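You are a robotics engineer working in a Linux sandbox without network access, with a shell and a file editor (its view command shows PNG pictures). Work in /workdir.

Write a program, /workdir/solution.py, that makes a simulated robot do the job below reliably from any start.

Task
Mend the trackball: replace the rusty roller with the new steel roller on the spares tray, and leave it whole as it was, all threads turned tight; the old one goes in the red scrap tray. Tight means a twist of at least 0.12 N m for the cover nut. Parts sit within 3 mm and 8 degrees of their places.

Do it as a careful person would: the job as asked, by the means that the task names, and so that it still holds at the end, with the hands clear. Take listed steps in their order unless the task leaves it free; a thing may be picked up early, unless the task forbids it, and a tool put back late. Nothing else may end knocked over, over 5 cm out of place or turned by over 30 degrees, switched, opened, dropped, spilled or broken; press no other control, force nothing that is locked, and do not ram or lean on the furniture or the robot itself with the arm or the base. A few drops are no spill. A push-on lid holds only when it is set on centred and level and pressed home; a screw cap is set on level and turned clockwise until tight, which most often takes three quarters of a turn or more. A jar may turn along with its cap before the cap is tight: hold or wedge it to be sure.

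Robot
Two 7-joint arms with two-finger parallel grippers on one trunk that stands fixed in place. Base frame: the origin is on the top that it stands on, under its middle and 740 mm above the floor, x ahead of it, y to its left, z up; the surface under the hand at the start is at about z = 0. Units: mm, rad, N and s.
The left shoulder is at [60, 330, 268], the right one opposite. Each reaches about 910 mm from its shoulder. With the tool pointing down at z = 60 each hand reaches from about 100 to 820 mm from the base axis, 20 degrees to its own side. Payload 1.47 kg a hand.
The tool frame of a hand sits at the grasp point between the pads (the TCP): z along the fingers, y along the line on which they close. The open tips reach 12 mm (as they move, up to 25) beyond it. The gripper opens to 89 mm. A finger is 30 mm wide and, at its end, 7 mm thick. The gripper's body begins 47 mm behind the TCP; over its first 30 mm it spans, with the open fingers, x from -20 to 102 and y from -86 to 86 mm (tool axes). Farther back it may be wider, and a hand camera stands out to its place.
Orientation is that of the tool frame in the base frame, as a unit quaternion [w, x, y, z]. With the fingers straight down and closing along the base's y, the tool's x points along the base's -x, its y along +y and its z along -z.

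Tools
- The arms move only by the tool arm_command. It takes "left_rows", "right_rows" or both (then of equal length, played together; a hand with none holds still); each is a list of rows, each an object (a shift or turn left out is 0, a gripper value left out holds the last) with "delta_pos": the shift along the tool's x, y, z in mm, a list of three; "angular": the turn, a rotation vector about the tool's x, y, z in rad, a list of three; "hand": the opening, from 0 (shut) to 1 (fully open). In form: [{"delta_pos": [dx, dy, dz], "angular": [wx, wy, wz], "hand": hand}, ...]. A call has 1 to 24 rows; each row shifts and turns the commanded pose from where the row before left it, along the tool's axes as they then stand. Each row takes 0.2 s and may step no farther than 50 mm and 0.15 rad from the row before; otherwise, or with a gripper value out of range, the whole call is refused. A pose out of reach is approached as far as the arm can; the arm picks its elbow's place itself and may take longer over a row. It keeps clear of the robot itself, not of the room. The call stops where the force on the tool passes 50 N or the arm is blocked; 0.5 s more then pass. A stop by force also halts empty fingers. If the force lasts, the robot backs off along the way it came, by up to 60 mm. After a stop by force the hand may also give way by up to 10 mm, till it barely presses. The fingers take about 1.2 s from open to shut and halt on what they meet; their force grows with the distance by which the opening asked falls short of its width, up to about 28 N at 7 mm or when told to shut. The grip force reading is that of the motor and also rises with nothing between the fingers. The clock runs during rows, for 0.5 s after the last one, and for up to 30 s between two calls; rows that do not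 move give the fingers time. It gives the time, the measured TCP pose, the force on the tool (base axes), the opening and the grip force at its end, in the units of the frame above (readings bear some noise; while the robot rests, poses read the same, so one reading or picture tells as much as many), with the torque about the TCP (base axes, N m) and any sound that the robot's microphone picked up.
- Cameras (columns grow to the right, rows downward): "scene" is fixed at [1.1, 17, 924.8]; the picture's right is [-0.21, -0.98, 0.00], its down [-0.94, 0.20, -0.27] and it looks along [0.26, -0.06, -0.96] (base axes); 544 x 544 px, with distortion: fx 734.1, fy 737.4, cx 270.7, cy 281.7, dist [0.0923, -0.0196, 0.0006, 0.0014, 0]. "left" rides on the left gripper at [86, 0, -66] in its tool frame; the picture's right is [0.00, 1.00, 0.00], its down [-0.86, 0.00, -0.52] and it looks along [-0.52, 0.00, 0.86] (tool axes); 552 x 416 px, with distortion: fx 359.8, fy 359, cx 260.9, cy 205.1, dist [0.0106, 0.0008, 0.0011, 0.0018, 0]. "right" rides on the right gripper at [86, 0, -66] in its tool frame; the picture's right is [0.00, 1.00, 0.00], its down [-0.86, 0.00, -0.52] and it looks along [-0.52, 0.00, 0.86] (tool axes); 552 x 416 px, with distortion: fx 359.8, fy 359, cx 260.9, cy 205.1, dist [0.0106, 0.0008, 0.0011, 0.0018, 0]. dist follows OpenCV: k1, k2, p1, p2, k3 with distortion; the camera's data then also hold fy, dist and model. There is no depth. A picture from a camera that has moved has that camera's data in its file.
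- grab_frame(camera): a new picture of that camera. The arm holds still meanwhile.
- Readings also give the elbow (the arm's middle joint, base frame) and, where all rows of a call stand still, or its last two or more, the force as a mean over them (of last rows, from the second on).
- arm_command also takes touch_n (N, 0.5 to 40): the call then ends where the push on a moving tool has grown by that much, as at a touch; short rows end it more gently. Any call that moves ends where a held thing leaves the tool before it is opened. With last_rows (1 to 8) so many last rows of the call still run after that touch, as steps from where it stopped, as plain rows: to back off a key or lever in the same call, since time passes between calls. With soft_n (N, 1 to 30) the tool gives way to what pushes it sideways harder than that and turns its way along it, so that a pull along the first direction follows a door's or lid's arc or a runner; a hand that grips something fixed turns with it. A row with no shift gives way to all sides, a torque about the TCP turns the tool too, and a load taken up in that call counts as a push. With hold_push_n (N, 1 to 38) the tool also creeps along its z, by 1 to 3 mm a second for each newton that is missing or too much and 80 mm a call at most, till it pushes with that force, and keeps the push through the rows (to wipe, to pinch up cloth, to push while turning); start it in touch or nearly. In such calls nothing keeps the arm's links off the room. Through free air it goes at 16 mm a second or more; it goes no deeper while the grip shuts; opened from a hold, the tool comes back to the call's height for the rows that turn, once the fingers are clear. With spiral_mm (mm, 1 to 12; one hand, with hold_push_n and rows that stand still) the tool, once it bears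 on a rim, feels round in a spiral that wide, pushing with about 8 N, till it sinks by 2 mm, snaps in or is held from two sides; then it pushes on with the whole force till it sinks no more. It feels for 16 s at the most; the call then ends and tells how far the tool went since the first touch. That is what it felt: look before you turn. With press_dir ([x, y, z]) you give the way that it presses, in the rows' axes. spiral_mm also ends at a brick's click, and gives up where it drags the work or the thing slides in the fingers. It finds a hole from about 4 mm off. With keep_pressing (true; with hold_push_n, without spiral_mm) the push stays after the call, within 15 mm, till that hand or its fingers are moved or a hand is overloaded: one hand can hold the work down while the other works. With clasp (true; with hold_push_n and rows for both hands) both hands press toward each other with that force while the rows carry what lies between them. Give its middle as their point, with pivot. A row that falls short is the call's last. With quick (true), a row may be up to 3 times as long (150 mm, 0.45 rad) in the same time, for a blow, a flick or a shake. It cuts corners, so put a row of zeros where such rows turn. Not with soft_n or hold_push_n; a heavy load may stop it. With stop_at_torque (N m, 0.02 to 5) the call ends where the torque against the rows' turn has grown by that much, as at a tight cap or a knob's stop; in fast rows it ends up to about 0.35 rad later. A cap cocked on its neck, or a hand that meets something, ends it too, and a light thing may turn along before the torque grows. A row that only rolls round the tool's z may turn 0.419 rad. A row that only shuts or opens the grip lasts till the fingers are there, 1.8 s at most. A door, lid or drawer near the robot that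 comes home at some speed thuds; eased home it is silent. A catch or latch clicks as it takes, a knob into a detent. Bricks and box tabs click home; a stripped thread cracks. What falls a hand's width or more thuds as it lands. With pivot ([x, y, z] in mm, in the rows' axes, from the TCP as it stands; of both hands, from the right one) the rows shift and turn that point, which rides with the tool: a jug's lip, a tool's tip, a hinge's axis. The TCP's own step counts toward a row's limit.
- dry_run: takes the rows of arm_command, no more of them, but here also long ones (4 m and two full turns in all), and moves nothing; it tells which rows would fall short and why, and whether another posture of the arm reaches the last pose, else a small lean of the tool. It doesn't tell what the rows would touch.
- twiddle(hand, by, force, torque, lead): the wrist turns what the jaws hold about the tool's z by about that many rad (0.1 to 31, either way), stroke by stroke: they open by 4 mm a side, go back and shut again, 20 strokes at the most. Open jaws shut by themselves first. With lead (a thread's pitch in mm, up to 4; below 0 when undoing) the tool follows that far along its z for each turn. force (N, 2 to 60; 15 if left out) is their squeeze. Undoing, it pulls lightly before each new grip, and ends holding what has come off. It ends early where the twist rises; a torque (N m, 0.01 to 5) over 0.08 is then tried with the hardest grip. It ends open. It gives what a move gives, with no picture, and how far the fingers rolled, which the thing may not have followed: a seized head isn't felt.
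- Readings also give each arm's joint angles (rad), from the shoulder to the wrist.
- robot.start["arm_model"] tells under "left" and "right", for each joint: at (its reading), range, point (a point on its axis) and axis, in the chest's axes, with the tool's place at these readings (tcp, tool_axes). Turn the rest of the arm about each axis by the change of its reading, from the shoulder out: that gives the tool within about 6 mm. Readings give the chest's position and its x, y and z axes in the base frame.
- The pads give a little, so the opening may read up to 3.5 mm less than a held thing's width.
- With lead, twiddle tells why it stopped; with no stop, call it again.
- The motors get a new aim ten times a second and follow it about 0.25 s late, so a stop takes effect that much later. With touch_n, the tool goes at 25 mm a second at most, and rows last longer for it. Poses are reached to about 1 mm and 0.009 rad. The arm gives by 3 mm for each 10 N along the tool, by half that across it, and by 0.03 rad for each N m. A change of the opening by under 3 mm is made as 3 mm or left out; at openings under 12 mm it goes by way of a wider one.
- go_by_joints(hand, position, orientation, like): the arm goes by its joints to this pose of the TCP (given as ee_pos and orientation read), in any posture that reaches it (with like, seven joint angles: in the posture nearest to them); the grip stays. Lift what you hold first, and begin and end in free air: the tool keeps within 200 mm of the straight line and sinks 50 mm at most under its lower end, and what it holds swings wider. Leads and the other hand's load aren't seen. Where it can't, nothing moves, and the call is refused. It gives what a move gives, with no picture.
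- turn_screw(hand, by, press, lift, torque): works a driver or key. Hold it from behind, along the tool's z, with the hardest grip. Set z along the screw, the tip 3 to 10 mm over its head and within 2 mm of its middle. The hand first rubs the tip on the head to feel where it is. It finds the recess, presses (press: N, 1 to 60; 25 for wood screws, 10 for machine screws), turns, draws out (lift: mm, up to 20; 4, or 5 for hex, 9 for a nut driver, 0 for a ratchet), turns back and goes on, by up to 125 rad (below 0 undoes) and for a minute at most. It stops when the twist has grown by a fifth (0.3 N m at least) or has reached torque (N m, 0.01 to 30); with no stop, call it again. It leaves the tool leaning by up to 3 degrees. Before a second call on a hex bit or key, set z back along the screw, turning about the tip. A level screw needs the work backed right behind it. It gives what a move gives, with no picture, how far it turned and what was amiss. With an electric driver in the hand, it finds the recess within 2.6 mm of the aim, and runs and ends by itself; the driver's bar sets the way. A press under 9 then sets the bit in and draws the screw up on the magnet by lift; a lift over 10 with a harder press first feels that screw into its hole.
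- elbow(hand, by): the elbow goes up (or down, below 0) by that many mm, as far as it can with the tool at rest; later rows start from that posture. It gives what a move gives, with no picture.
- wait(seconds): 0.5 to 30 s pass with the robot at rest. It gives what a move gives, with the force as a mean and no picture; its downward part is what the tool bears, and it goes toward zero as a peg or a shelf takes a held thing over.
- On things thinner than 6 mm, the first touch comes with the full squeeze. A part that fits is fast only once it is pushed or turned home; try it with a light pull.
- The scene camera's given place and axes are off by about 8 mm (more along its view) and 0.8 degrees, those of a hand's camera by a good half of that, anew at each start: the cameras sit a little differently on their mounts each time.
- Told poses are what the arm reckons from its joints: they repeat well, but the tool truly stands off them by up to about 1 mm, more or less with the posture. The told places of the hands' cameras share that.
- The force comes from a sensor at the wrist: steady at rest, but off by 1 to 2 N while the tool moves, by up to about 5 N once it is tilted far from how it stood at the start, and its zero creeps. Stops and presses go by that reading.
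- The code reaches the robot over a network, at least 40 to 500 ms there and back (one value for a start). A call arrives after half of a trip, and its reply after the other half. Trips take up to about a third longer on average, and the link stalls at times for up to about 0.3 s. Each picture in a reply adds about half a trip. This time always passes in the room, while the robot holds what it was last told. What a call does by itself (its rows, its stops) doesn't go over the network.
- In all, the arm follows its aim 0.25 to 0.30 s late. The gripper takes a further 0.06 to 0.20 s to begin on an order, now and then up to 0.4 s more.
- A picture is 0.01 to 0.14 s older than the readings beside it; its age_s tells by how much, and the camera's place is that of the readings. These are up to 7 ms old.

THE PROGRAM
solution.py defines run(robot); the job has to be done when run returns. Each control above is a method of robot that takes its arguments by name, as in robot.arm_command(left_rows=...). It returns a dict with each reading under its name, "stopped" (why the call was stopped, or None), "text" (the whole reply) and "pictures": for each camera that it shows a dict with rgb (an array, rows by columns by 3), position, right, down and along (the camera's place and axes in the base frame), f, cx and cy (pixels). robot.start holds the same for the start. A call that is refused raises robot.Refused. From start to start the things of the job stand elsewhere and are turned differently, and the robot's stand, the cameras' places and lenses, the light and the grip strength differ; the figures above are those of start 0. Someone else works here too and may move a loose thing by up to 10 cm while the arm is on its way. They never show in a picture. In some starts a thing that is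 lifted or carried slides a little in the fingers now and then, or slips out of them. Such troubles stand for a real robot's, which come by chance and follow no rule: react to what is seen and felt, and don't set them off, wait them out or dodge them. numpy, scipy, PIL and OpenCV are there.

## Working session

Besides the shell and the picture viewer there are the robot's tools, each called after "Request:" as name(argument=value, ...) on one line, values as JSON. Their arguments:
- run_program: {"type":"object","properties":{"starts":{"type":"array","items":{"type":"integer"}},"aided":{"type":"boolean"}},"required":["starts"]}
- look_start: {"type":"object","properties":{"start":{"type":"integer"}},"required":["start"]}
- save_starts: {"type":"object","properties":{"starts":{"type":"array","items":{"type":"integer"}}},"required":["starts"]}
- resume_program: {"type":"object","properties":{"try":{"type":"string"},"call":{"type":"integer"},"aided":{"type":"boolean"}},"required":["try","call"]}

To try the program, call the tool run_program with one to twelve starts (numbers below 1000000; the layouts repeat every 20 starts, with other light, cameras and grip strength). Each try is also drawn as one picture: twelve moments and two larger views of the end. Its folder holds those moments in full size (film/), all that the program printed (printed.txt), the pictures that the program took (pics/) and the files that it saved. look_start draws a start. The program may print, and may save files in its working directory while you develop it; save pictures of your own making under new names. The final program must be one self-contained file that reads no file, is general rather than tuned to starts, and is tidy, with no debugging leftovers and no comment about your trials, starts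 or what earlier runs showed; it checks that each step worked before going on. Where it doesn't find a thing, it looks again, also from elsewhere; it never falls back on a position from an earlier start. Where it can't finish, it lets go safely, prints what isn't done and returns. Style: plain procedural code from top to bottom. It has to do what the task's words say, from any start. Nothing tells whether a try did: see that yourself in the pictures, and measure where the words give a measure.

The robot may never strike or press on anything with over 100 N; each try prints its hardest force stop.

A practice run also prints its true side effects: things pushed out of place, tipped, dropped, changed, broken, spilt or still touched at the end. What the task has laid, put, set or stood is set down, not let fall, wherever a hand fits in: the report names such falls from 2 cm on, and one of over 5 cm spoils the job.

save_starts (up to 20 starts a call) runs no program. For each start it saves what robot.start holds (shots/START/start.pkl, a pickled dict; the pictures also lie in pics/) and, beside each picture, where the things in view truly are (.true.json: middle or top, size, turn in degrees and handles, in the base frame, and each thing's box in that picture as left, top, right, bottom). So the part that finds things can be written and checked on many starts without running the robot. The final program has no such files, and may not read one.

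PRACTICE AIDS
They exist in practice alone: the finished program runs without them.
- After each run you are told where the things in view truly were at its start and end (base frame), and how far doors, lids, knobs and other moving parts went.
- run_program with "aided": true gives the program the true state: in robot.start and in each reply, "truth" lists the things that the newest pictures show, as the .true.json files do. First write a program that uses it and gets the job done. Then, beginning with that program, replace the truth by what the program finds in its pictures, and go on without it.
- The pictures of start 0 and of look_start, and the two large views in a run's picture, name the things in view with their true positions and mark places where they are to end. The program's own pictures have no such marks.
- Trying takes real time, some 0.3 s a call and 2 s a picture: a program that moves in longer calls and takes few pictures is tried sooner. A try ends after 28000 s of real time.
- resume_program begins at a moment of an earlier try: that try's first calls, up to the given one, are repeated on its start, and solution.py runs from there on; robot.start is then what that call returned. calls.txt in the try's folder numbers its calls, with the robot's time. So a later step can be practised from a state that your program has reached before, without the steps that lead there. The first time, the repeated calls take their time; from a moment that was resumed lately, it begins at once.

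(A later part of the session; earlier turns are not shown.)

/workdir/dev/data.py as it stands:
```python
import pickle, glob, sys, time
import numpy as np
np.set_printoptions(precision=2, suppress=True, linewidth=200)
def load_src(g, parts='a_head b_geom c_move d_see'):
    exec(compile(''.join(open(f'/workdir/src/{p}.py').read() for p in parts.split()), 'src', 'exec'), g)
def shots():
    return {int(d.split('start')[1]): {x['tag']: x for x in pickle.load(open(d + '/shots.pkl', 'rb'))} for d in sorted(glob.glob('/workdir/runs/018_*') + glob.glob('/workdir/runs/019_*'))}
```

```bash
cd /workdir; ls; ls src dev runs | head -120; cat src/a_head.py src/b_geom.py src/c_move.py
```

```text
dev
pics
runs
shots
solution.py
src
start0
dev:
cal.pkl
cal0.pkl
collect.py
data.py
e1.py
e10.py
e11.py
e12.py
e13.py
e14.py
e2.py
e3.py
e4.py
e5.py
e6.py
e7.py
e8.py
e9.py
fake.py
kin0.py
lib0.py
lib1.py
mont.py
mounts.pkl
mounts1.pkl
mounts2.pkl
ortho.py
start0lit.py
t1.py
t2.py
t3.py
t4.py

runs:
002_start1
003_start0
004_start0
005_start0
006_start0
007_start0
007_start13
007_start15
007_start3
008_start0
008_start11
008_start12
008_start14
008_start17
008_start4
008_start6
008_start8
009_start0
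010_start0
011_start0
012_start0
013_start0
014_start0
015_start0
015_start2
015_start3
015_start5
016_start2
017_start23
017_start25
017_start29
017_start33
017_start35
017_start36
018_start20
018_start21
018_start22
018_start23
018_start24
018_start25
018_start26
018_start27
018_start28
018_start29
019_start30
019_start31
019_start32
019_start33
019_start34
019_start35
019_start36
019_start37
019_start38
019_start39

src:
a_head.py
b_geom.py
c_move.py
d_see.py
e_shapes.py
"""Mend the trackball with the right arm: open it, swap the rusty roller, close it again.

A pose is [x, y, z, yaw, pitch, roll] in the base frame (mm, degrees). The hand's pose is that of
its TCP with x toward its camera and z back up the tool, so an upright hand has no pitch or roll.
"""
from types import SimpleNamespace

import cv2
import numpy as np
from scipy.optimize import least_squares
from scipy.spatial.transform import Rotation

FLIP = np.array([1.0, -1.0, -1.0])  # hand axes <-> tool axes
SHOULDER = np.array([60.0, -330.0, 268.0])
MIDDLE = np.array([270.0, -70.0])  # well clear of the mast and of both arms' feet
MAP_X, MAP_Y = np.meshgrid(np.arange(0.0, 560, 2), np.arange(-480.0, 340, 2), indexing='ij')

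MAT_RGB = np.array([0.79, 1.19, 1.02])
# Hues as (red share, blue share, tolerance).
GREEN, BOARD, RED = np.array([[0.255, 0.34, 0.05], [0.26, 0.31, 0.06], [0.58, 0.21, 0.17]])
YELLOW, RUST, STEEL = np.array([[0.47, 0.15, 0.1], [0.47, 0.22, 0.09], [0.325, 0.34, 0.045]])
CREAM, ANY = np.array([[0.34, 0.31, 0.05], [0.33, 0.33, 9.0]])

job = SimpleNamespace()


class Trouble(Exception):
    """A step did not work out; it is tried again after a new look."""


# ---------------------------------------------------------------- poses

def pose(*values):
    flat = np.hstack(values).astype(float)
    return np.pad(flat, (0, 6 - len(flat)))


def axes(poses):
    return Rotation.from_euler('ZYX', poses[..., 3:], degrees=True).as_matrix()


def pose_of(position, matrix):
    return pose(position, Rotation.from_matrix(matrix).as_euler('ZYX', degrees=True))


def compose(a, b):
    return pose_of(a[:3] + axes(a) @ b[:3], axes(a) @ axes(b))


def invert(a):
    return pose_of(-axes(a).T @ a[:3], axes(a).T)


def placed(poses, points):
    """Points of a body in the base frame, for one pose or for many."""
    return poses[..., None, :3] + points @ np.swapaxes(axes(poses), -1, -2)


def raised(a, by):
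    return a + pose(0, 0, by)


def toward(degrees):
    angle = np.radians(degrees)
    return np.stack([np.cos(angle), np.sin(angle), 0 * angle], -1)


def wrap(degrees, period=360):
    return (degrees + period / 2) % period - period / 2


def bearing(a):
    return np.degrees(np.arctan2(a[..., 1] - SHOULDER[1], a[..., 0] - SHOULDER[0]))


def distance(a, b):
    return np.hypot(a[..., 0] - b[..., 0], a[..., 1] - b[..., 1])


# ---------------------------------------------------------------- moving

def hand():
    """The measured pose of the hand, with its yaw counted as the wrist is wound."""
    w, x, y, z = job.now['right_orientation']
    now = pose_of(job.now['right_ee_pos'], Rotation.from_quat([x, y, z, w]).as_matrix() * FLIP)
    wound = bearing(now) - np.degrees(job.now['right_joint angles'][6])
    now[3] = wound + wrap(now[3] - wound)
    return now


def gap():
    return job.now['right_finger_gap']


def tip_reach():
    """How far the fingertips stand beyond the TCP at the present opening."""
    return np.interp(gap(), [27, 40, 61, 71, 89], [26, 25.1, 21.8, 19, 13])


def play(rows, **options):
    """Run rows and tell whether they were stopped."""
    for first in range(0, len(rows), 24):
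        job.now = job.robot.arm_command(right_rows=rows[first:first + 24], **options)
        if job.now['stopped']:
            return True
    return False


def steps(path, step, turn):
    """Poses along a path, at most step mm and turn degrees apart."""
    poses = [path[0]]
    for a, b in zip(path, path[1:]):
        count = max(np.linalg.norm(b[:3] - a[:3]) / step, np.abs(b[3:] - a[3:]).sum() / turn)
        if count > 1e-6:
            poses.extend(np.linspace(a, b, int(np.ceil(count)) + 1)[1:])
    return np.array(poses)


def rows_along(path, step, turn=8.0):
    poses = steps(path, step, turn)
    return [dict(delta_pos=(FLIP * (axes(a).T @ (b[:3] - a[:3]))).tolist(),
                 angular=(FLIP * Rotation.from_matrix(axes(a).T @ axes(b)).as_rotvec()).tolist())
            for a, b in zip(poses, poses[1:])]


def move(goal, step=20, **options):
    """Go straight to a pose near by."""
    now = hand()
    goal = pose(goal[:3], now[3] + wrap(goal[3] - now[3]), goal[4:])
    return play(rows_along([now, goal], step) or [{}], **options)


def jaws(opening):
    play([dict(hand=min(1.0, opening / 89))])


def hand_points():
    """Points on the outside of the fingers, the gripper, its camera and the wrist."""
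    half = gap() / 2
    fingers = [[x, side * (half + out), z] for x in (-15, 15) for side in (-1, 1)
               for out, z in ((7, -25), (16, 0), (32, 25))]
    body = [[x, side * (half + 42), z] for x in (-22, 30) for side in (-1, 1) for z in (47, 110)]
    camera = [[x, y, z] for x in (65, 104) for y in (-25, 25) for z in (47, 95)]
    wrist = [toward(a) * 55 + [0, 0, z] for a in np.arange(0, 360, 45) for z in (170, 250, 310)]
    return np.array(fingers + body + camera + wrist, float)


def headroom(points):
    """The distance of points from the tall things: the leaflet, the mast and the arms' feet."""
    z = points[..., 2]
    edge, slant = job.leaflet
    ahead = edge + slant * points[..., 1] + 0.36 * np.minimum(z, 265) - points[..., 0]
    mast = distance(points, np.zeros(2)) - np.where(z < 200, 62, 40)
    feet = np.hypot(points[..., 0] - SHOULDER[0], np.abs(points[..., 1]) + SHOULDER[1])
    feet = np.maximum(feet - np.where(z < 20, 66, 58), z - 340)
    return np.minimum(np.maximum(ahead, z - 265), np.minimum(mast, feet))


def wrist_room(poses):
    """How far the arm is from being folded shut at these poses (mm at the wrist)."""
    up = axes(poses)[..., 2]
    arm = poses[..., :3] + 247 * up - SHOULDER
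    along = (arm * up).sum(-1)
    across = np.linalg.norm(arm - along[..., None] * up, axis=-1)
    return np.hypot(along, across - 76) - 140


def fits(poses):
    """Whether the arm can take these poses with the hand and its load clear of tall things."""
    points = placed(poses, np.vstack([hand_points(), job.load]))
    return ((headroom(points).min(-1) > 6) & (wrist_room(poses) > 0)
            & (np.abs(wrap(poses[..., 3] - bearing(poses))) < 150))


def in_reach(path):
    return 'short' not in job.robot.dry_run(right_rows=rows_along(path, 400, 60) or [{}])['text']


def route(goal, height):
    """A clear path up to a height, across and down to the goal, or None."""
    now = hand()
    goal = pose(goal[:3], bearing(goal) + wrap(goal[3] - bearing(goal)), goal[4:])
    for z in (height, height + 60, 200, 320):
        start, end = raised(now, max(0, z - now[2])), raised(goal, max(0, z - goal[2]))
        middle = pose(MIDDLE, max(start[2], end[2]))
        for vias in ([], [pose(middle[:3], (start[3] + end[3]) / 2)],
                     [pose(middle[:3], start[3]), pose(middle[:3], end[3])]):
            path = [now, start, *vias, end, goal]
            if fits(steps(path[1:-1], 15, 8)).all():
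                return path
    return None


def travel(goals, height, descent=0, step=30):
    """Go above the first of the goals from which the hand can also sink by descent; return it."""
    for goal in goals:
        if not fits(np.array([goal, raised(goal, descent)])).all():
            continue
        path = route(raised(goal, descent), height)
        if path is not None and in_reach(path + [raised(path[-1], -descent)]):
            if play(rows_along(path, step) + [{}]):
                raise Trouble('the arm was stopped on its way')
            return goal
    raise Trouble('no way to get there')


def park_arms():
    """Fold the left arm up out of the way and bring the right one over the work."""
    roll = float(np.copysign(2.5, job.now['left_joint angles'][6]))
    for side, goal, joints in (
            ('left', pose(276, 330, 509, np.degrees(roll)), [0, -0.64, 0, 1.75, 0, 2.03, roll]),
            ('right', pose(337, -97, 320, 40), [0.7, -0.4, 0, 2.2, 0, 1.34, 0])):
        x, y, z, w = Rotation.from_matrix(axes(goal) * FLIP).as_quat()
        job.now = job.robot.go_by_joints(hand=side, position=goal[:3].tolist(),
                                         orientation=[w, x, y, z], like=joints)
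```

```bash
cd /workdir; cat src/d_see.py src/e_shapes.py; cat /tmp/t11.py
```

```text
# ---------------------------------------------------------------- seeing

def look():
    """A new picture, undistorted and smoothed, with where it was taken and what the fingers hide."""
    shot = job.robot.grab_frame(camera='right')['pictures']['right']
    lens = np.array([[shot['f'], 0, shot['cx']], [0, shot['fy'], shot['cy']], [0, 0, 1]])
    turn = np.array([shot['right'], shot['down'], shot['along']]).T
    rgb = cv2.undistort(shot['rgb'].astype(np.float32) + 6, lens, np.array(shot['dist']))
    seen = cv2.erode((rgb.min(-1) > 5).astype(np.float32), np.ones((3, 3)))
    if job.mount is None:
        mat = rgb[rgb[..., 1] > 1.15 * rgb[..., 0]]
        job.balance = np.float32(MAT_RGB / np.median(mat / mat.mean(-1, keepdims=True), 0))
        job.mount = pose((shot['position'] - hand()[:3]) @ turn)
    view = SimpleNamespace(rgb=np.dstack([cv2.GaussianBlur(rgb, (0, 0), 0.8) * job.balance, seen]),
                           lens=lens, anchor=pose_of(hand()[:3], turn), clear=seen.copy())
    for side in (-1, 1):
        finger = np.array([[x, side * (gap() / 2 + out), z] for x in (-16, 16) for out, z in
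                           ((0, -tip_reach()), (9, -tip_reach()), (0, 40), (26, 40))])
        corners = np.int32(pixels(view, in_camera(view, placed(hand(), finger))))
        cv2.fillConvexPoly(view.clear, cv2.convexHull(corners), 0)
    return view


def camera(view):
    return compose(view.anchor, job.mount)


def in_camera(view, points):
    return (points - camera(view)[:3]) @ axes(camera(view))


def pixels(view, points):
    return (points / np.maximum(points[..., 2:], 1)) @ view.lens[:2].T


def sample(image, places):
    return cv2.remap(image, np.float32(places), None, cv2.INTER_LINEAR)


def likeness(rgb, colour):
    """How near colours are to a hue, from 0 to 1; colour is (red share, blue share, tolerance)."""
    share = rgb[..., [0, 2]] / (rgb[..., :3].sum(-1, keepdims=True) + 1)
    return 1 / (1 + (((share - colour[..., :2]) ** 2).sum(-1) / colour[..., 2] ** 2) ** 2)


# ---------------------------------------------------------------- shapes
# A shape is a table of outline points: place, tangent, facing, hue within, and bulge. A point
# with a bulge stands for the silhouette of a round body of that radius. It is in sight when its
# facing is turned to the camera.

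def outline(places, tangents, hue, facing=np.zeros(3), bulge=0.0):
    count = len(places)
    columns = [np.broadcast_to(c, (count, 3)) for c in (places, tangents, facing, hue)]
    return np.float32(np.column_stack(columns + [np.full(count, bulge)]))


def circle(centre, radius, hue, count=16):
    angles = np.arange(count) * 360 / count
    return outline(centre + radius * toward(angles), toward(angles + 90), hue, [0, 0, 1])


def rectangle(centre, length, width, hue, corner=2.0, count=8):
    sides = []
    for angle, out, half in ((0, length, width), (90, width, length),
                             (180, length, width), (270, width, length)):
        along = np.linspace(-1, 1, count)[:, None] * (half / 2 - corner) * toward(angle + 90)
        sides.append(outline(centre + out / 2 * toward(angle) + along, toward(angle + 90), hue))
    return np.vstack(sides)


def sphere(radius, hue):
    return outline(np.zeros((32, 3)), toward(np.arange(32) * 11.25), hue, bulge=radius)


def dumbbell(hue):
    """A roller along x: the sides of its shaft and flanges, and the flanges' rims and faces."""
    parts = []
    spokes = toward(np.arange(12) * 30.0)[:, [2, 0, 1]]
    rims = np.cross([1, 0, 0], spokes)
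    for end in (-1, 1):
        for places, radius in ((np.linspace(-12, 12, 7), 4.6), ([-20, -17.5, 17.5, 20], 7.6)):
            parts.append(outline(np.outer(places, [1, 0, 0]), [end, 0, 0], hue, bulge=radius))
        for x in (21.6, 15.5):
            parts.append(outline(7.7 * spokes + [end * x, 0, 0], rims, ANY, spokes))
        parts.append(outline(6.4 * spokes + [end * 22, 0, 0], rims, ANY, [end, 0, 0]))
    return np.vstack(parts)


DOTS = np.array([[x, y, 39.0] for x in (-64, 64) for y in (-43, 43)])
COVER = np.vstack([circle(dot, 10, RED) for dot in DOTS])
CASE = np.vstack([rectangle([0, 0, 34], 170, 120, CREAM, 12), rectangle([0, 0, 34], 164, 114, ANY, 12)]
                 + [rectangle([x, 34, 8.5], 22, 28, BOARD, count=5) for x in (-58, 58)])
NUT = np.vstack([circle([0, 0, 6], 9, STEEL, 24), circle([0, 0, 6], 3, ANY, 12)])
BALL = sphere(25.5, YELLOW)
NEW_ROLLER, OLD_ROLLER = dumbbell(STEEL), dumbbell(RUST)
SCRAP_TRAY = rectangle([0, 0, 24], 110, 90, RED, 10)


def match(shape, views, poses, reach, masked=True):
    """How well a shape's outline lies on edges in the views, from 0 to 1, for each pose."""
    total, counted = 0, 0
    for view in views:
        turn = np.float32(np.swapaxes(axes(poses), 1, 2) @ axes(camera(view)))
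        places = np.float32(in_camera(view, poses[:, None, :3])) + shape[:, :3] @ turn
        outward = np.cross(places, shape[:, 3:6] @ turn)
        outward /= np.linalg.norm(outward, axis=-1, keepdims=True) + 1e-6
        away = np.linalg.norm(places, axis=-1, keepdims=True)
        bulge = shape[:, 12:] * (1 + (shape[:, 12:] / away) ** 2 / 2)
        across = np.maximum(reach, away / view.lens[0, 0])
        inner, outer = (pixels(view, places + outward * (bulge + side * across)) for side in (-1, 1))
        within, without = sample(view.rgb, inner), sample(view.rgb, outer)
        sighted = within[..., 3] * without[..., 3] * ((places * (shape[:, 6:9] @ turn)).sum(-1) <= 0)
        if masked:
            sighted *= sample(view.clear, outer)
        step = within[..., :3] - without[..., :3]
        step -= 0.6 * step.mean(-1, keepdims=True)
        edge = np.linalg.norm(step, axis=-1) / (within[..., 1] + without[..., 1] + 60)
        worth = edge / (edge + 0.08) * (0.25 + 0.75 * likeness(within, shape[:, 9:12]))
        total, counted = total + (worth * sighted).sum(1), counted + sighted.sum(1)
    return total / np.maximum(counted, 0.4 * len(shape))


def settle(shape, views, start, spread, masked=True):
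    """The best pose of a shape within about spread of a start, and its match."""
    chance = np.random.default_rng(0)
    spread = pose(spread) + 1e-3
    mean, scatter = np.zeros(6), np.eye(6)
    for reach in np.geomspace(np.clip(spread[0] / 2, 1, 4), 0.15, 14):
        tries = chance.multivariate_normal(mean, scatter, 400)
        worth = match(shape, views, start + tries * spread, reach, masked)
        best = tries[np.argsort(0.002 * (tries ** 2).sum(1) - worth)[:40]]
        scatter = 0.3 * scatter + 0.7 * (best - mean).T @ (best - mean) / 40
        mean = best.mean(0)
    found = start + mean * spread
    return found, match(shape, views, found[None], 0.7, masked)[0]


import sys; sys.path.insert(0,'/workdir/dev')
from data import *
load_src(globals(),'a_head b_geom c_move d_see e_shapes')
exec(open('/workdir/dev/fake.py').read())
GROUND=np.dstack([MAP_X,MAP_Y,0*MAP_X])
def chart(views):
    steep=np.zeros(MAP_X.shape); mat=np.zeros(MAP_X.shape); 
    for v in views:
        u=pixels(v,in_camera(v,GROUND)); ray=camera(v)[:3]-GROUND
        s=(sample(v.clear,u)>0.99)*ray[...,2]/np.linalg.norm(ray,axis=-1)
        mat=np.where(s>steep,likeness(sample(v.rgb,u),GREEN),mat); steep=np.maximum(s,steep)
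    return mat,steep>0
def leaflet(mat,seen):
    ys=MAP_Y[0]; best=(0,)
    for slant in np.arange(-0.25,0.25,0.01):
        col=np.float32(np.dstack([np.broadcast_to(np.arange(len(ys)),MAP_X.shape),(MAP_X+slant*MAP_Y)/2]))
        m=sample(np.float32(mat),col); o=sample(np.float32(seen*(1-mat)),col)
        step=(m[:-3]*o[3:]).sum(1)*(MAP_X[:-3,0]>250)
        best=max(best,(step.max(),MAP_X[step.argmax(),0]+2,slant))
    return best
D=shots(); CAL=pickle.load(open('dev/cal.pkl','rb')); ims=[]
for s,S in D.items():
    reset(); V=[fake(S[t]) for t in ('s0','s1','s2')]
    mat,seen=chart(V); L=truth(S['s1'],'leaflet'); a=L[3]+90; e=L[:3]-96.5*toward(a); sl=-np.tan(np.radians(a))
    print(s,np.array(leaflet(mat,seen)),round(e[0]-sl*e[1]),round(sl,2))
    ims.append(np.uint8(np.dstack([mat*255,mat*255,np.where(seen,mat*255,128)])[::-1,::-1]))
sheet(ims,4)
```

```bash
cd /workdir; cat dev/data.py dev/fake.py dev/collect.py
```

```text
import pickle, glob, sys, time
import numpy as np
np.set_printoptions(precision=2, suppress=True, linewidth=200)
def load_src(g, parts='a_head b_geom c_move d_see'):
    exec(compile(''.join(open(f'/workdir/src/{p}.py').read() for p in parts.split()), 'src', 'exec'), g)
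def shots():
    return {int(d.split('start')[1]): {x['tag']: x for x in pickle.load(open(d + '/shots.pkl', 'rb'))} for d in sorted(glob.glob('/workdir/runs/018_*') + glob.glob('/workdir/runs/019_*'))}
def reset():
    job.balance=None; job.mount=None
def fake(x):
    class R:
        def grab_frame(self, camera): return dict(pictures=dict(right=x['pic']))
    job.robot=R()
    if 'hand' in x: h, g = x['hand'], x['gap']
    else: h, g = pose_of(x['pose'][0], x['pose'][1]*FLIP), x['r']['right_finger_gap'] if x.get('r') else 89
    qx,qy,qz,qw=Rotation.from_matrix(axes(h)*FLIP).as_quat()
    job.now={'right_orientation':[qw,qx,qy,qz],'right_ee_pos':h[:3],'right_finger_gap':g,'right_joint angles':[0]*7}
    return look()
def truth(x,name,k=0):
    t=[t for t in x['truth'] if t['name']==name][k]
    return pose(t['centre'],t['yaw'])
def draw(view,shape,p,img=None,scale=2,col=(255,255,0)):
    if img is None: img=cv2.resize(np.uint8(np.clip(view.rgb[...,:3],0,255)),None,fx=scale,fy=scale,interpolation=cv2.INTER_CUBIC)
    turn=axes(p).T@axes(camera(view))
    pl=in_camera(view,p[:3])+shape[:,:3]@turn
    o=np.cross(pl,shape[:,3:6]@turn); o/=np.linalg.norm(o,axis=-1,keepdims=True)
    away=np.linalg.norm(pl,axis=-1,keepdims=True)
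    u=pixels(view,pl+o*shape[:,12:]*(1+(shape[:,12:]/away)**2/2))[(pl*(shape[:,6:9]@turn)).sum(-1)<=0]
    for a in u:
        if np.abs(a).max()<5000: cv2.circle(img,tuple(np.int32(((a+0.5)*scale-0.5)*16).tolist()),18,col,-1,cv2.LINE_AA,4)
    return img
def sheet(ims,cols,out='/tmp/m.png'):
    ims=list(ims)
    while len(ims)%cols: ims.append(ims[0]*0)
    cv2.imwrite(out,np.vstack([np.hstack(ims[i:i+cols]) for i in range(0,len(ims),cols)])[...,::-1])

def calib(views, start):
    seen=[]
    for v in views:
        p,q=settle(COVER,[v],start,[8,8,6,4,1,1]); p,q=settle(COVER,[v],p,[1,1,1,.5,.5,.5])
        u=pixels(v,in_camera(v,placed(p,DOTS)))
        ok=sample(v.clear,u[None])[0]>0.99
        if q>0.6 and ok.sum()>=3: seen.append((v,u,ok))
    m0=job.mount.copy()
    def res(x):
        job.mount=x[:6]
        return np.concatenate([(pixels(v,in_camera(v,placed(pose(x[6:9],x[9]),DOTS)))-u)[ok].ravel() for v,u,ok in seen]+[[x[8]],(x[:6]-m0)*[.03,.03,.03,.3,.3,.3]])
    f=least_squares(res,np.r_[job.mount,start[:4]],loss='soft_l1',f_scale=0.5)
    job.mount=f.x[:6]
    return pose(f.x[6:]), np.sqrt((f.fun**2).mean())
def old(name):
    return pickle.load(open('/workdir/runs/'+name+'.pkl','rb'))
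def ortho(v,frame,z,xr=(-100,100),yr=(-75,75),k=4):
    X,Y=np.meshgrid(np.arange(xr[0],xr[1],1/k),np.arange(yr[1],yr[0],-1/k))
    P=placed(frame,np.stack([X,Y,0*X+z],-1).reshape(-1,3)).reshape(X.shape+(3,))
    return np.uint8(np.clip(sample(v.rgb,pixels(v,in_camera(v,P)))[...,:3],0,255))
import pickle
np.set_printoptions(precision=1, suppress=True, linewidth=200)
def log(*a):
    with open('log.txt', 'a') as f: print(*a, file=f)
SHOTS = []
def shot(tag):
    r = job.robot.grab_frame(camera='right')
    SHOTS.append(dict(tag=tag, pic=r['pictures']['right'], truth=r.get('truth'), hand=hand(), gap=gap()))
    log(tag, job.now['time_s'], hand(), job.now['right_joint angles'], job.now['right_elbow'])
    return r['truth']
def viewpoint(target, heading, pitch, away):
    h = pose(0, 0, 0, heading, pitch)
    h[:3] = target[:3] - axes(h) @ (np.array([86, 0, 66]) + away * np.array([-0.47, 0, -0.883]))
    return h
def run(robot):
    try: run2(robot)
    except Exception as e:
        import traceback; log(traceback.format_exc()); print('FAILED', repr(e))
    pickle.dump(SHOTS, open('shots.pkl', 'wb'))
def run2(robot):
    job.robot, job.now, job.load, job.leaflet = robot, robot.start, np.zeros((0, 3)), (340, 0)
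    park_arms()
    log(job.now['left_ee_pos'], job.now['left_joint angles'], job.now['stopped'])
    T = list(robot.start['truth'])
    for k, g in enumerate([pose(330, 130, 320, 0, -20), pose(330, -70, 320, 0, -20), pose(330, -270, 320, 0, -20), pose(200, -170, 320, 70, -10)]):
        travel([g], 320, step=45); T += shot(f's{k}')
    t = {t['name']: t for t in T}
    L = t['leaflet']; a = L['yaw'] + 90
    e = np.array(L['centre']) - 96.5 * toward(np.float64(a)); s = -np.tan(np.radians(a))
    job.leaflet = (e[0] - s * e[1], s)
    c = pose(t['trackball cover']['centre'][:2], 38)
    b = bearing(c)
    for k, (hs, pitch, away) in enumerate([((120, 100, 80, 60, 40), 0, 230), ((40, 20, 0), 5, 210), ((-40, -20), -20, 230), ((-120, -100, -80, -60), 0, 230)]):
        try:
            travel([viewpoint(c, b + h, pitch, away) for h in hs], 110, step=45); shot(f'c{k}')
        except Trouble as e: log('c', k, e)
    c = pose(t['steel roller']['centre']); b = bearing(c)
    for k, hs in enumerate([(-50, -30, -10, -70), (50, 30, 70, 10)]):
        try:
            travel([viewpoint(c, b + h, p, away) for away in (170, 220) for p in (-10, 0, 15) for h in hs], 110, step=45); shot(f'r{k}')
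        except Trouble as e: log('r', k, e)
    c = pose(t['scrap tray']['centre']); b = bearing(c)
    travel([viewpoint(c, b + h, -10, 220) for h in (0, 30, -30, 60)], 110, step=45); shot('t')
```

View /workdir/start0/pics/000_scene.png

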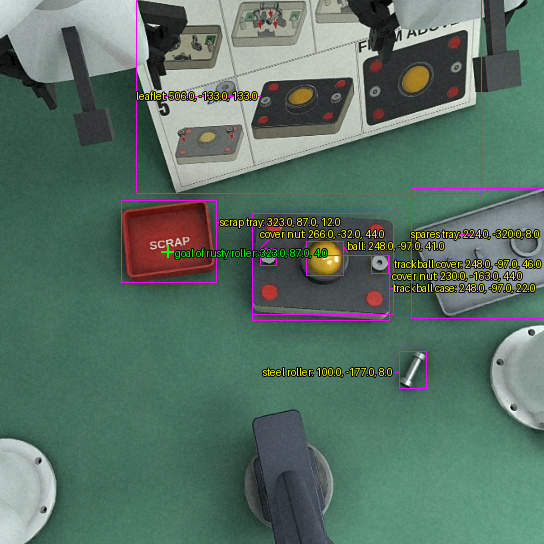

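```bash
cd /workdir; cat dev/e13.py dev/e14.py; ls runs/013_start0 runs/015_start2 runs/009_start0 runs/011_start0 runs/010_start0
```

```text
def roll(a, per=0.41, dz=0):
    n = int(np.ceil(abs(a) / per)); return [dict(angular=[0, 0, a / n], delta_pos=[0, 0, dz / n])] * n
def nuts(robot, near):
    r = robot.grab_frame(camera='right'); T = r['truth']
    n = min([t for t in T if t['name'] == 'cover nut'] or [None], key=lambda t: np.linalg.norm(np.array(t['centre']) - near) if t else 0)
    log('      nut', n and (n['centre'], n['yaw'], n['tilt']), [(t['centre'], t['yaw'], t['tilt']) for t in T if t['name'] == 'trackball case'])
    return n
def run(robot):
    note(robot.start); load_arms(robot.start); S['aim'] = pose()
    ql = robot.start['left_joint angles']
    by_joints(robot, 'left', [0, -0.5, 0, 1.8, 0, 1.84, np.sign(ql[6]) * 2.5])
    by_joints(robot, 'right', [0.7, -0.4, 0, 2.2, 0, 1.34, 0])
    case = truth(robot.start, 'trackball case')[0]
    variant = {278: 0, 314: 1, 248: 2, 285: 3}[int(case['centre'][0])]
    move(robot, np.array(case['centre']) + [0, 0, 150], cam_to(60)); snap(robot, 'top')
    c = np.array(max([t for t in S['truth'] if t['name'] == 'cover nut'], key=lambda t: t['centre'][1])['centre'], float)
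    head = 100; A = np.radians(200)
    R0 = cam_to(head - 100); R1 = cam_to(head + 100)
    move(robot, [c[0], c[1], 130], cam_to(head), hand=0.33); move(robot, [c[0], c[1], 130], R0)
    move(robot, [c[0], c[1], 66], R0, step=20)
    z = 66
    for k in range(15):
        grip(robot, 0)
        z += 0.555
        r = command(robot, roll(-A, dz=-0.555) + [dict(delta_pos=[0, 0, -1.0])] * 3 + [{}] * 2, f'undo{k}')
        log('      mean', r.get('right_mean force'))
        if k > 7: nuts(robot, c)
        if k > 2 and r['right_mean force'][2] > -0.6: break
        command(robot, [dict(delta_pos=[0, 0, 3.0])] + [dict(hand=0.3)] + roll(A), 'back')
    move(robot, [c[0], c[1], 90], None, step=10); snap(robot, 'off'); nuts(robot, c)
    off = [0, 1, 1.8, 2.6][variant]; log('VARIANT', off)
    T = c + [off, 0, 0]
    move(robot, [T[0], T[1], 76], R1, step=10)
    move(robot, [T[0], T[1], 66], R1, step=1, touch_n=2); nuts(robot, c)
    r = command(robot, [{}] * 4, 'press', hold_push_n=3); nuts(robot, c)
    for k in range(15):
        if k: grip(robot, 0)
        r = command(robot, roll(A), f'turn{k}', hold_push_n=3, stop_at_torque=0.08) if k < 2 else command(robot, roll(A, dz=0.555), f'turn{k}', stop_at_torque=0.08)
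        n = nuts(robot, c)
        if r['stopped']: break
        if k < 2:
            a = S['aim']; r = command(robot, [dict(delta_pos=[0, 0, -1.0])] * 3 + [{}] * 2, 'pull'); log('      mean', r.get('right_mean force'))
            if r['right_mean force'][2] > -0.6: log('NOT ON'); snap(robot, 'noton'); return
            move(robot, *a)
        z = pose()[0][2] if k < 2 else z - 0.555
        command(robot, [dict(hand=0.3)] + roll(-A), 'back')
        move(robot, [c[0], c[1], z], R1)
    for k in range(7):
        r = command(robot, roll(0.08, 0.04) + [{}] * 2, f'tight{k}'); nuts(robot, c)
        if abs(r['right_wrist_torque'][2]) > 0.45: break
    grip(robot, 0.3); move(robot, [c[0], c[1], 100]); snap(robot, 'end')
def roll(a, per=0.41, dz=0):
    n = int(np.ceil(abs(a) / per)); return [dict(angular=[0, 0, a / n], delta_pos=[0, 0, dz / n])] * n
def nuts(robot, near):
    r = robot.grab_frame(camera='right'); T = r['truth']
    n = min([t for t in T if t['name'] == 'cover nut'] or [None], key=lambda t: np.linalg.norm(np.array(t['centre']) - near) if t else 0)
    log('      nut', n and (n['centre'], n['yaw'], n['tilt']), [(t['centre'], t['yaw'], t['tilt']) for t in T if t['name'] == 'trackball case'], 'hand', round(np.degrees(np.arctan2(pose()[1][1, 0], pose()[1][0, 0]))))
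    return n
def run(robot):
    note(robot.arm_command(right_rows=[{}])); S['aim'] = pose()
    c = np.array([226, -90.0, 44])
    for lim, per in [(0.15, 0.04), (0.2, 0.04), (0.25, 0.04), (0.3, 0.04), (0.2, 0.15), (0.3, 0.15), (0.45, 0.15), (0.3, 0.41)]:
        move(robot, [c[0], c[1], 66], cam_to(130), step=20, hand=0.3); grip(robot, 0); nuts(robot, c)
        log('LIMIT', lim, per)
        r = command(robot, roll(0.95 if per < 0.1 else 1.6, per), 'tight', stop_at_torque=lim); nuts(robot, c)
        grip(robot, 0.3); S['aim'] = pose()
    for lim in (0.08, 0.12, 0.16, 0.2, 0.25, 0.3):
        move(robot, [c[0], c[1], 66], cam_to(100), step=20, hand=0.3); grip(robot, 0); nuts(robot, c)
        log('UNDO', lim)
        r = command(robot, roll(-0.95, 0.04), 'undo', stop_at_torque=lim); nuts(robot, c)
        grip(robot, 0.3); S['aim'] = pose()
        if not r['stopped']: break
    move(robot, [c[0], c[1], 100]); c = np.array([329, -177, 44.]); move(robot, [c[0], c[1], 100], cam_to(100))
    for lim in (0.06, 0.09, 0.12, 0.16, 0.2, 0.25, 0.3):
        move(robot, [c[0], c[1], 66], cam_to(100), step=20, hand=0.3); grip(robot, 0); nuts(robot, c)
        log('UNDO original', lim)
        r = command(robot, roll(-0.95, 0.04), 'undo', stop_at_torque=lim); nuts(robot, c)
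        grip(robot, 0.3); S['aim'] = pose()
        if not r['stopped']: break
    move(robot, [c[0], c[1], 66], cam_to(130), step=20, hand=0.3)
    r = note(robot.twiddle(hand='right', by=3, force=28, torque=0.2, lead=1.0)); log(r['text'][-600:]); nuts(robot, c)
runs/009_start0:
ball_grip.pkl
ball_grip.png
ball_hover.pkl
ball_hover.png
ball_up.pkl
ball_up.png
balldown.pkl
balldown.png
ballleft.pkl
ballleft.png
cal0.pkl
cal0.png
cal1.pkl
cal1.png
cal2.pkl
cal2.png
cal3.pkl
cal3.png
cal4.pkl
cal4.png
calls.txt
cover_grip.pkl
cover_grip.png
cover_hover.pkl
cover_hover.png
cover_up.pkl
cover_up.png
coverdown.pkl
coverdown.png
coverleft.pkl
coverleft.png
film
film.png
in0.pkl
in0.png
in1.pkl
in1.png
in2.pkl
in2.png
in3.pkl
in3.png
log.txt
nut0down.pkl
nut0down.png
nut0hover.pkl
nut0hover.png
nut0left.pkl
nut0left.png
nut0off.pkl
nut0off.png
nut1down.pkl
nut1down.png
nut1hover.pkl
nut1hover.png
nut1left.pkl
nut1left.png
nut1off.pkl
nut1off.png
pics
printed.txt
solution.py

runs/010_start0:
calls.txt
film
film.png
log.txt
n_grip.pkl
n_grip.png
n_hover.pkl
n_hover.png
n_low.pkl
n_low.png
n_up.pkl
n_up.png
pics
printed.txt
r_grip.pkl
r_grip.png
r_hover.pkl
r_hover.png
r_low.pkl
r_low.png
r_up.pkl
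r_up.png
r_up2.pkl
r_up2.png
scrapdown.pkl
scrapdown.png
scrapleft.pkl
scrapleft.png
solution.py

runs/011_start0:
calls.txt
film
film.png
i_-1_0.pkl
i_-1_0.png
i_-2_0.pkl
i_-2_0.png
i_-3_0.pkl
i_-3_0.png
i_0_-3.pkl
i_0_-3.png
i_0_0.pkl
i_0_0.png
i_0_3.pkl
i_0_3.png
i_1_0.pkl
i_1_0.png
i_2_0.pkl
i_2_0.png
i_3_0.pkl
i_3_0.png
i_hover.pkl
i_hover.png
i_left.pkl
i_left.png
log.txt
pics
printed.txt
s_grip.pkl
s_grip.png
s_hover.pkl
s_hover.png
s_low.pkl
s_low.png
s_up.pkl
s_up.png
solution.py
stagedown.pkl
stagedown.png
stageleft.pkl
stageleft.png

runs/013_start0:
b_hover.pkl
b_hover.png
b_left.pkl
b_left.png
calls.txt
film
film.png
k_0_-1.5.pkl
k_0_-1.5.png
k_0_0.pkl
k_0_0.png
k_0_3.pkl
k_0_3.png
k_1.5_0.pkl
k_1.5_0.png
k_3_0.pkl
k_3_0.png
k_grip.pkl
k_grip.png
k_hover.pkl
k_hover.png
k_left.pkl
k_left.png
k_near.pkl
k_near.png
k_over.pkl
k_over.png
log.txt
n_grip.pkl
n_grip.png
n_hover.pkl
n_hover.png
n_near.pkl
n_near.png
n_over.pkl
n_over.png
n_touch.pkl
n_touch.png
pics
printed.txt
solution.py

runs/015_start2:
calls.txt
end.pkl
end.png
film
film.png
log.txt
off.pkl
off.png
pics
printed.txt
solution.py
top.pkl
top.png
```

```bash
cd /workdir; cat dev/mont.py; python - <<'E'
import cv2,numpy as np
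n=['009_start0/in0','009_start0/in1','009_start0/in2','009_start0/ball_hover','010_start0/r_hover','010_start0/r_up','011_start0/s_up','011_start0/i_hover','011_start0/i_left','013_start0/k_over','013_start0/n_over','013_start0/n_hover']
ims=[cv2.imread(f'runs/{x}.png') for x in n]
for i,x in zip(ims,n): cv2.putText(i,x,(5,20),0,0.6,(0,255,255),2)
cv2.imwrite('/tmp/m.png',np.vstack([np.hstack(ims[i:i+3]) for i in range(0,12,3)]))
E
```

```text
import sys
from PIL import Image, ImageDraw
out=sys.argv[1]; cols=int(sys.argv[2]); sc=float(sys.argv[3]); fs=sys.argv[4:]
ims=[Image.open(f).convert('RGB') for f in fs]
w=int(max(i.width for i in ims)*sc); h=int(max(i.height for i in ims)*sc)
W=Image.new('RGB',(w*cols,h*((len(ims)+cols-1)//cols)))
for k,(i,f) in enumerate(zip(ims,fs)):
    i=i.resize((int(i.width*sc),int(i.height*sc)),Image.BICUBIC); ImageDraw.Draw(i).text((3,3),'/'.join(f.split('/')[-3:]),fill=(255,255,0))
    W.paste(i,((k%cols)*w,(k//cols)*h))
W.save(out)
```

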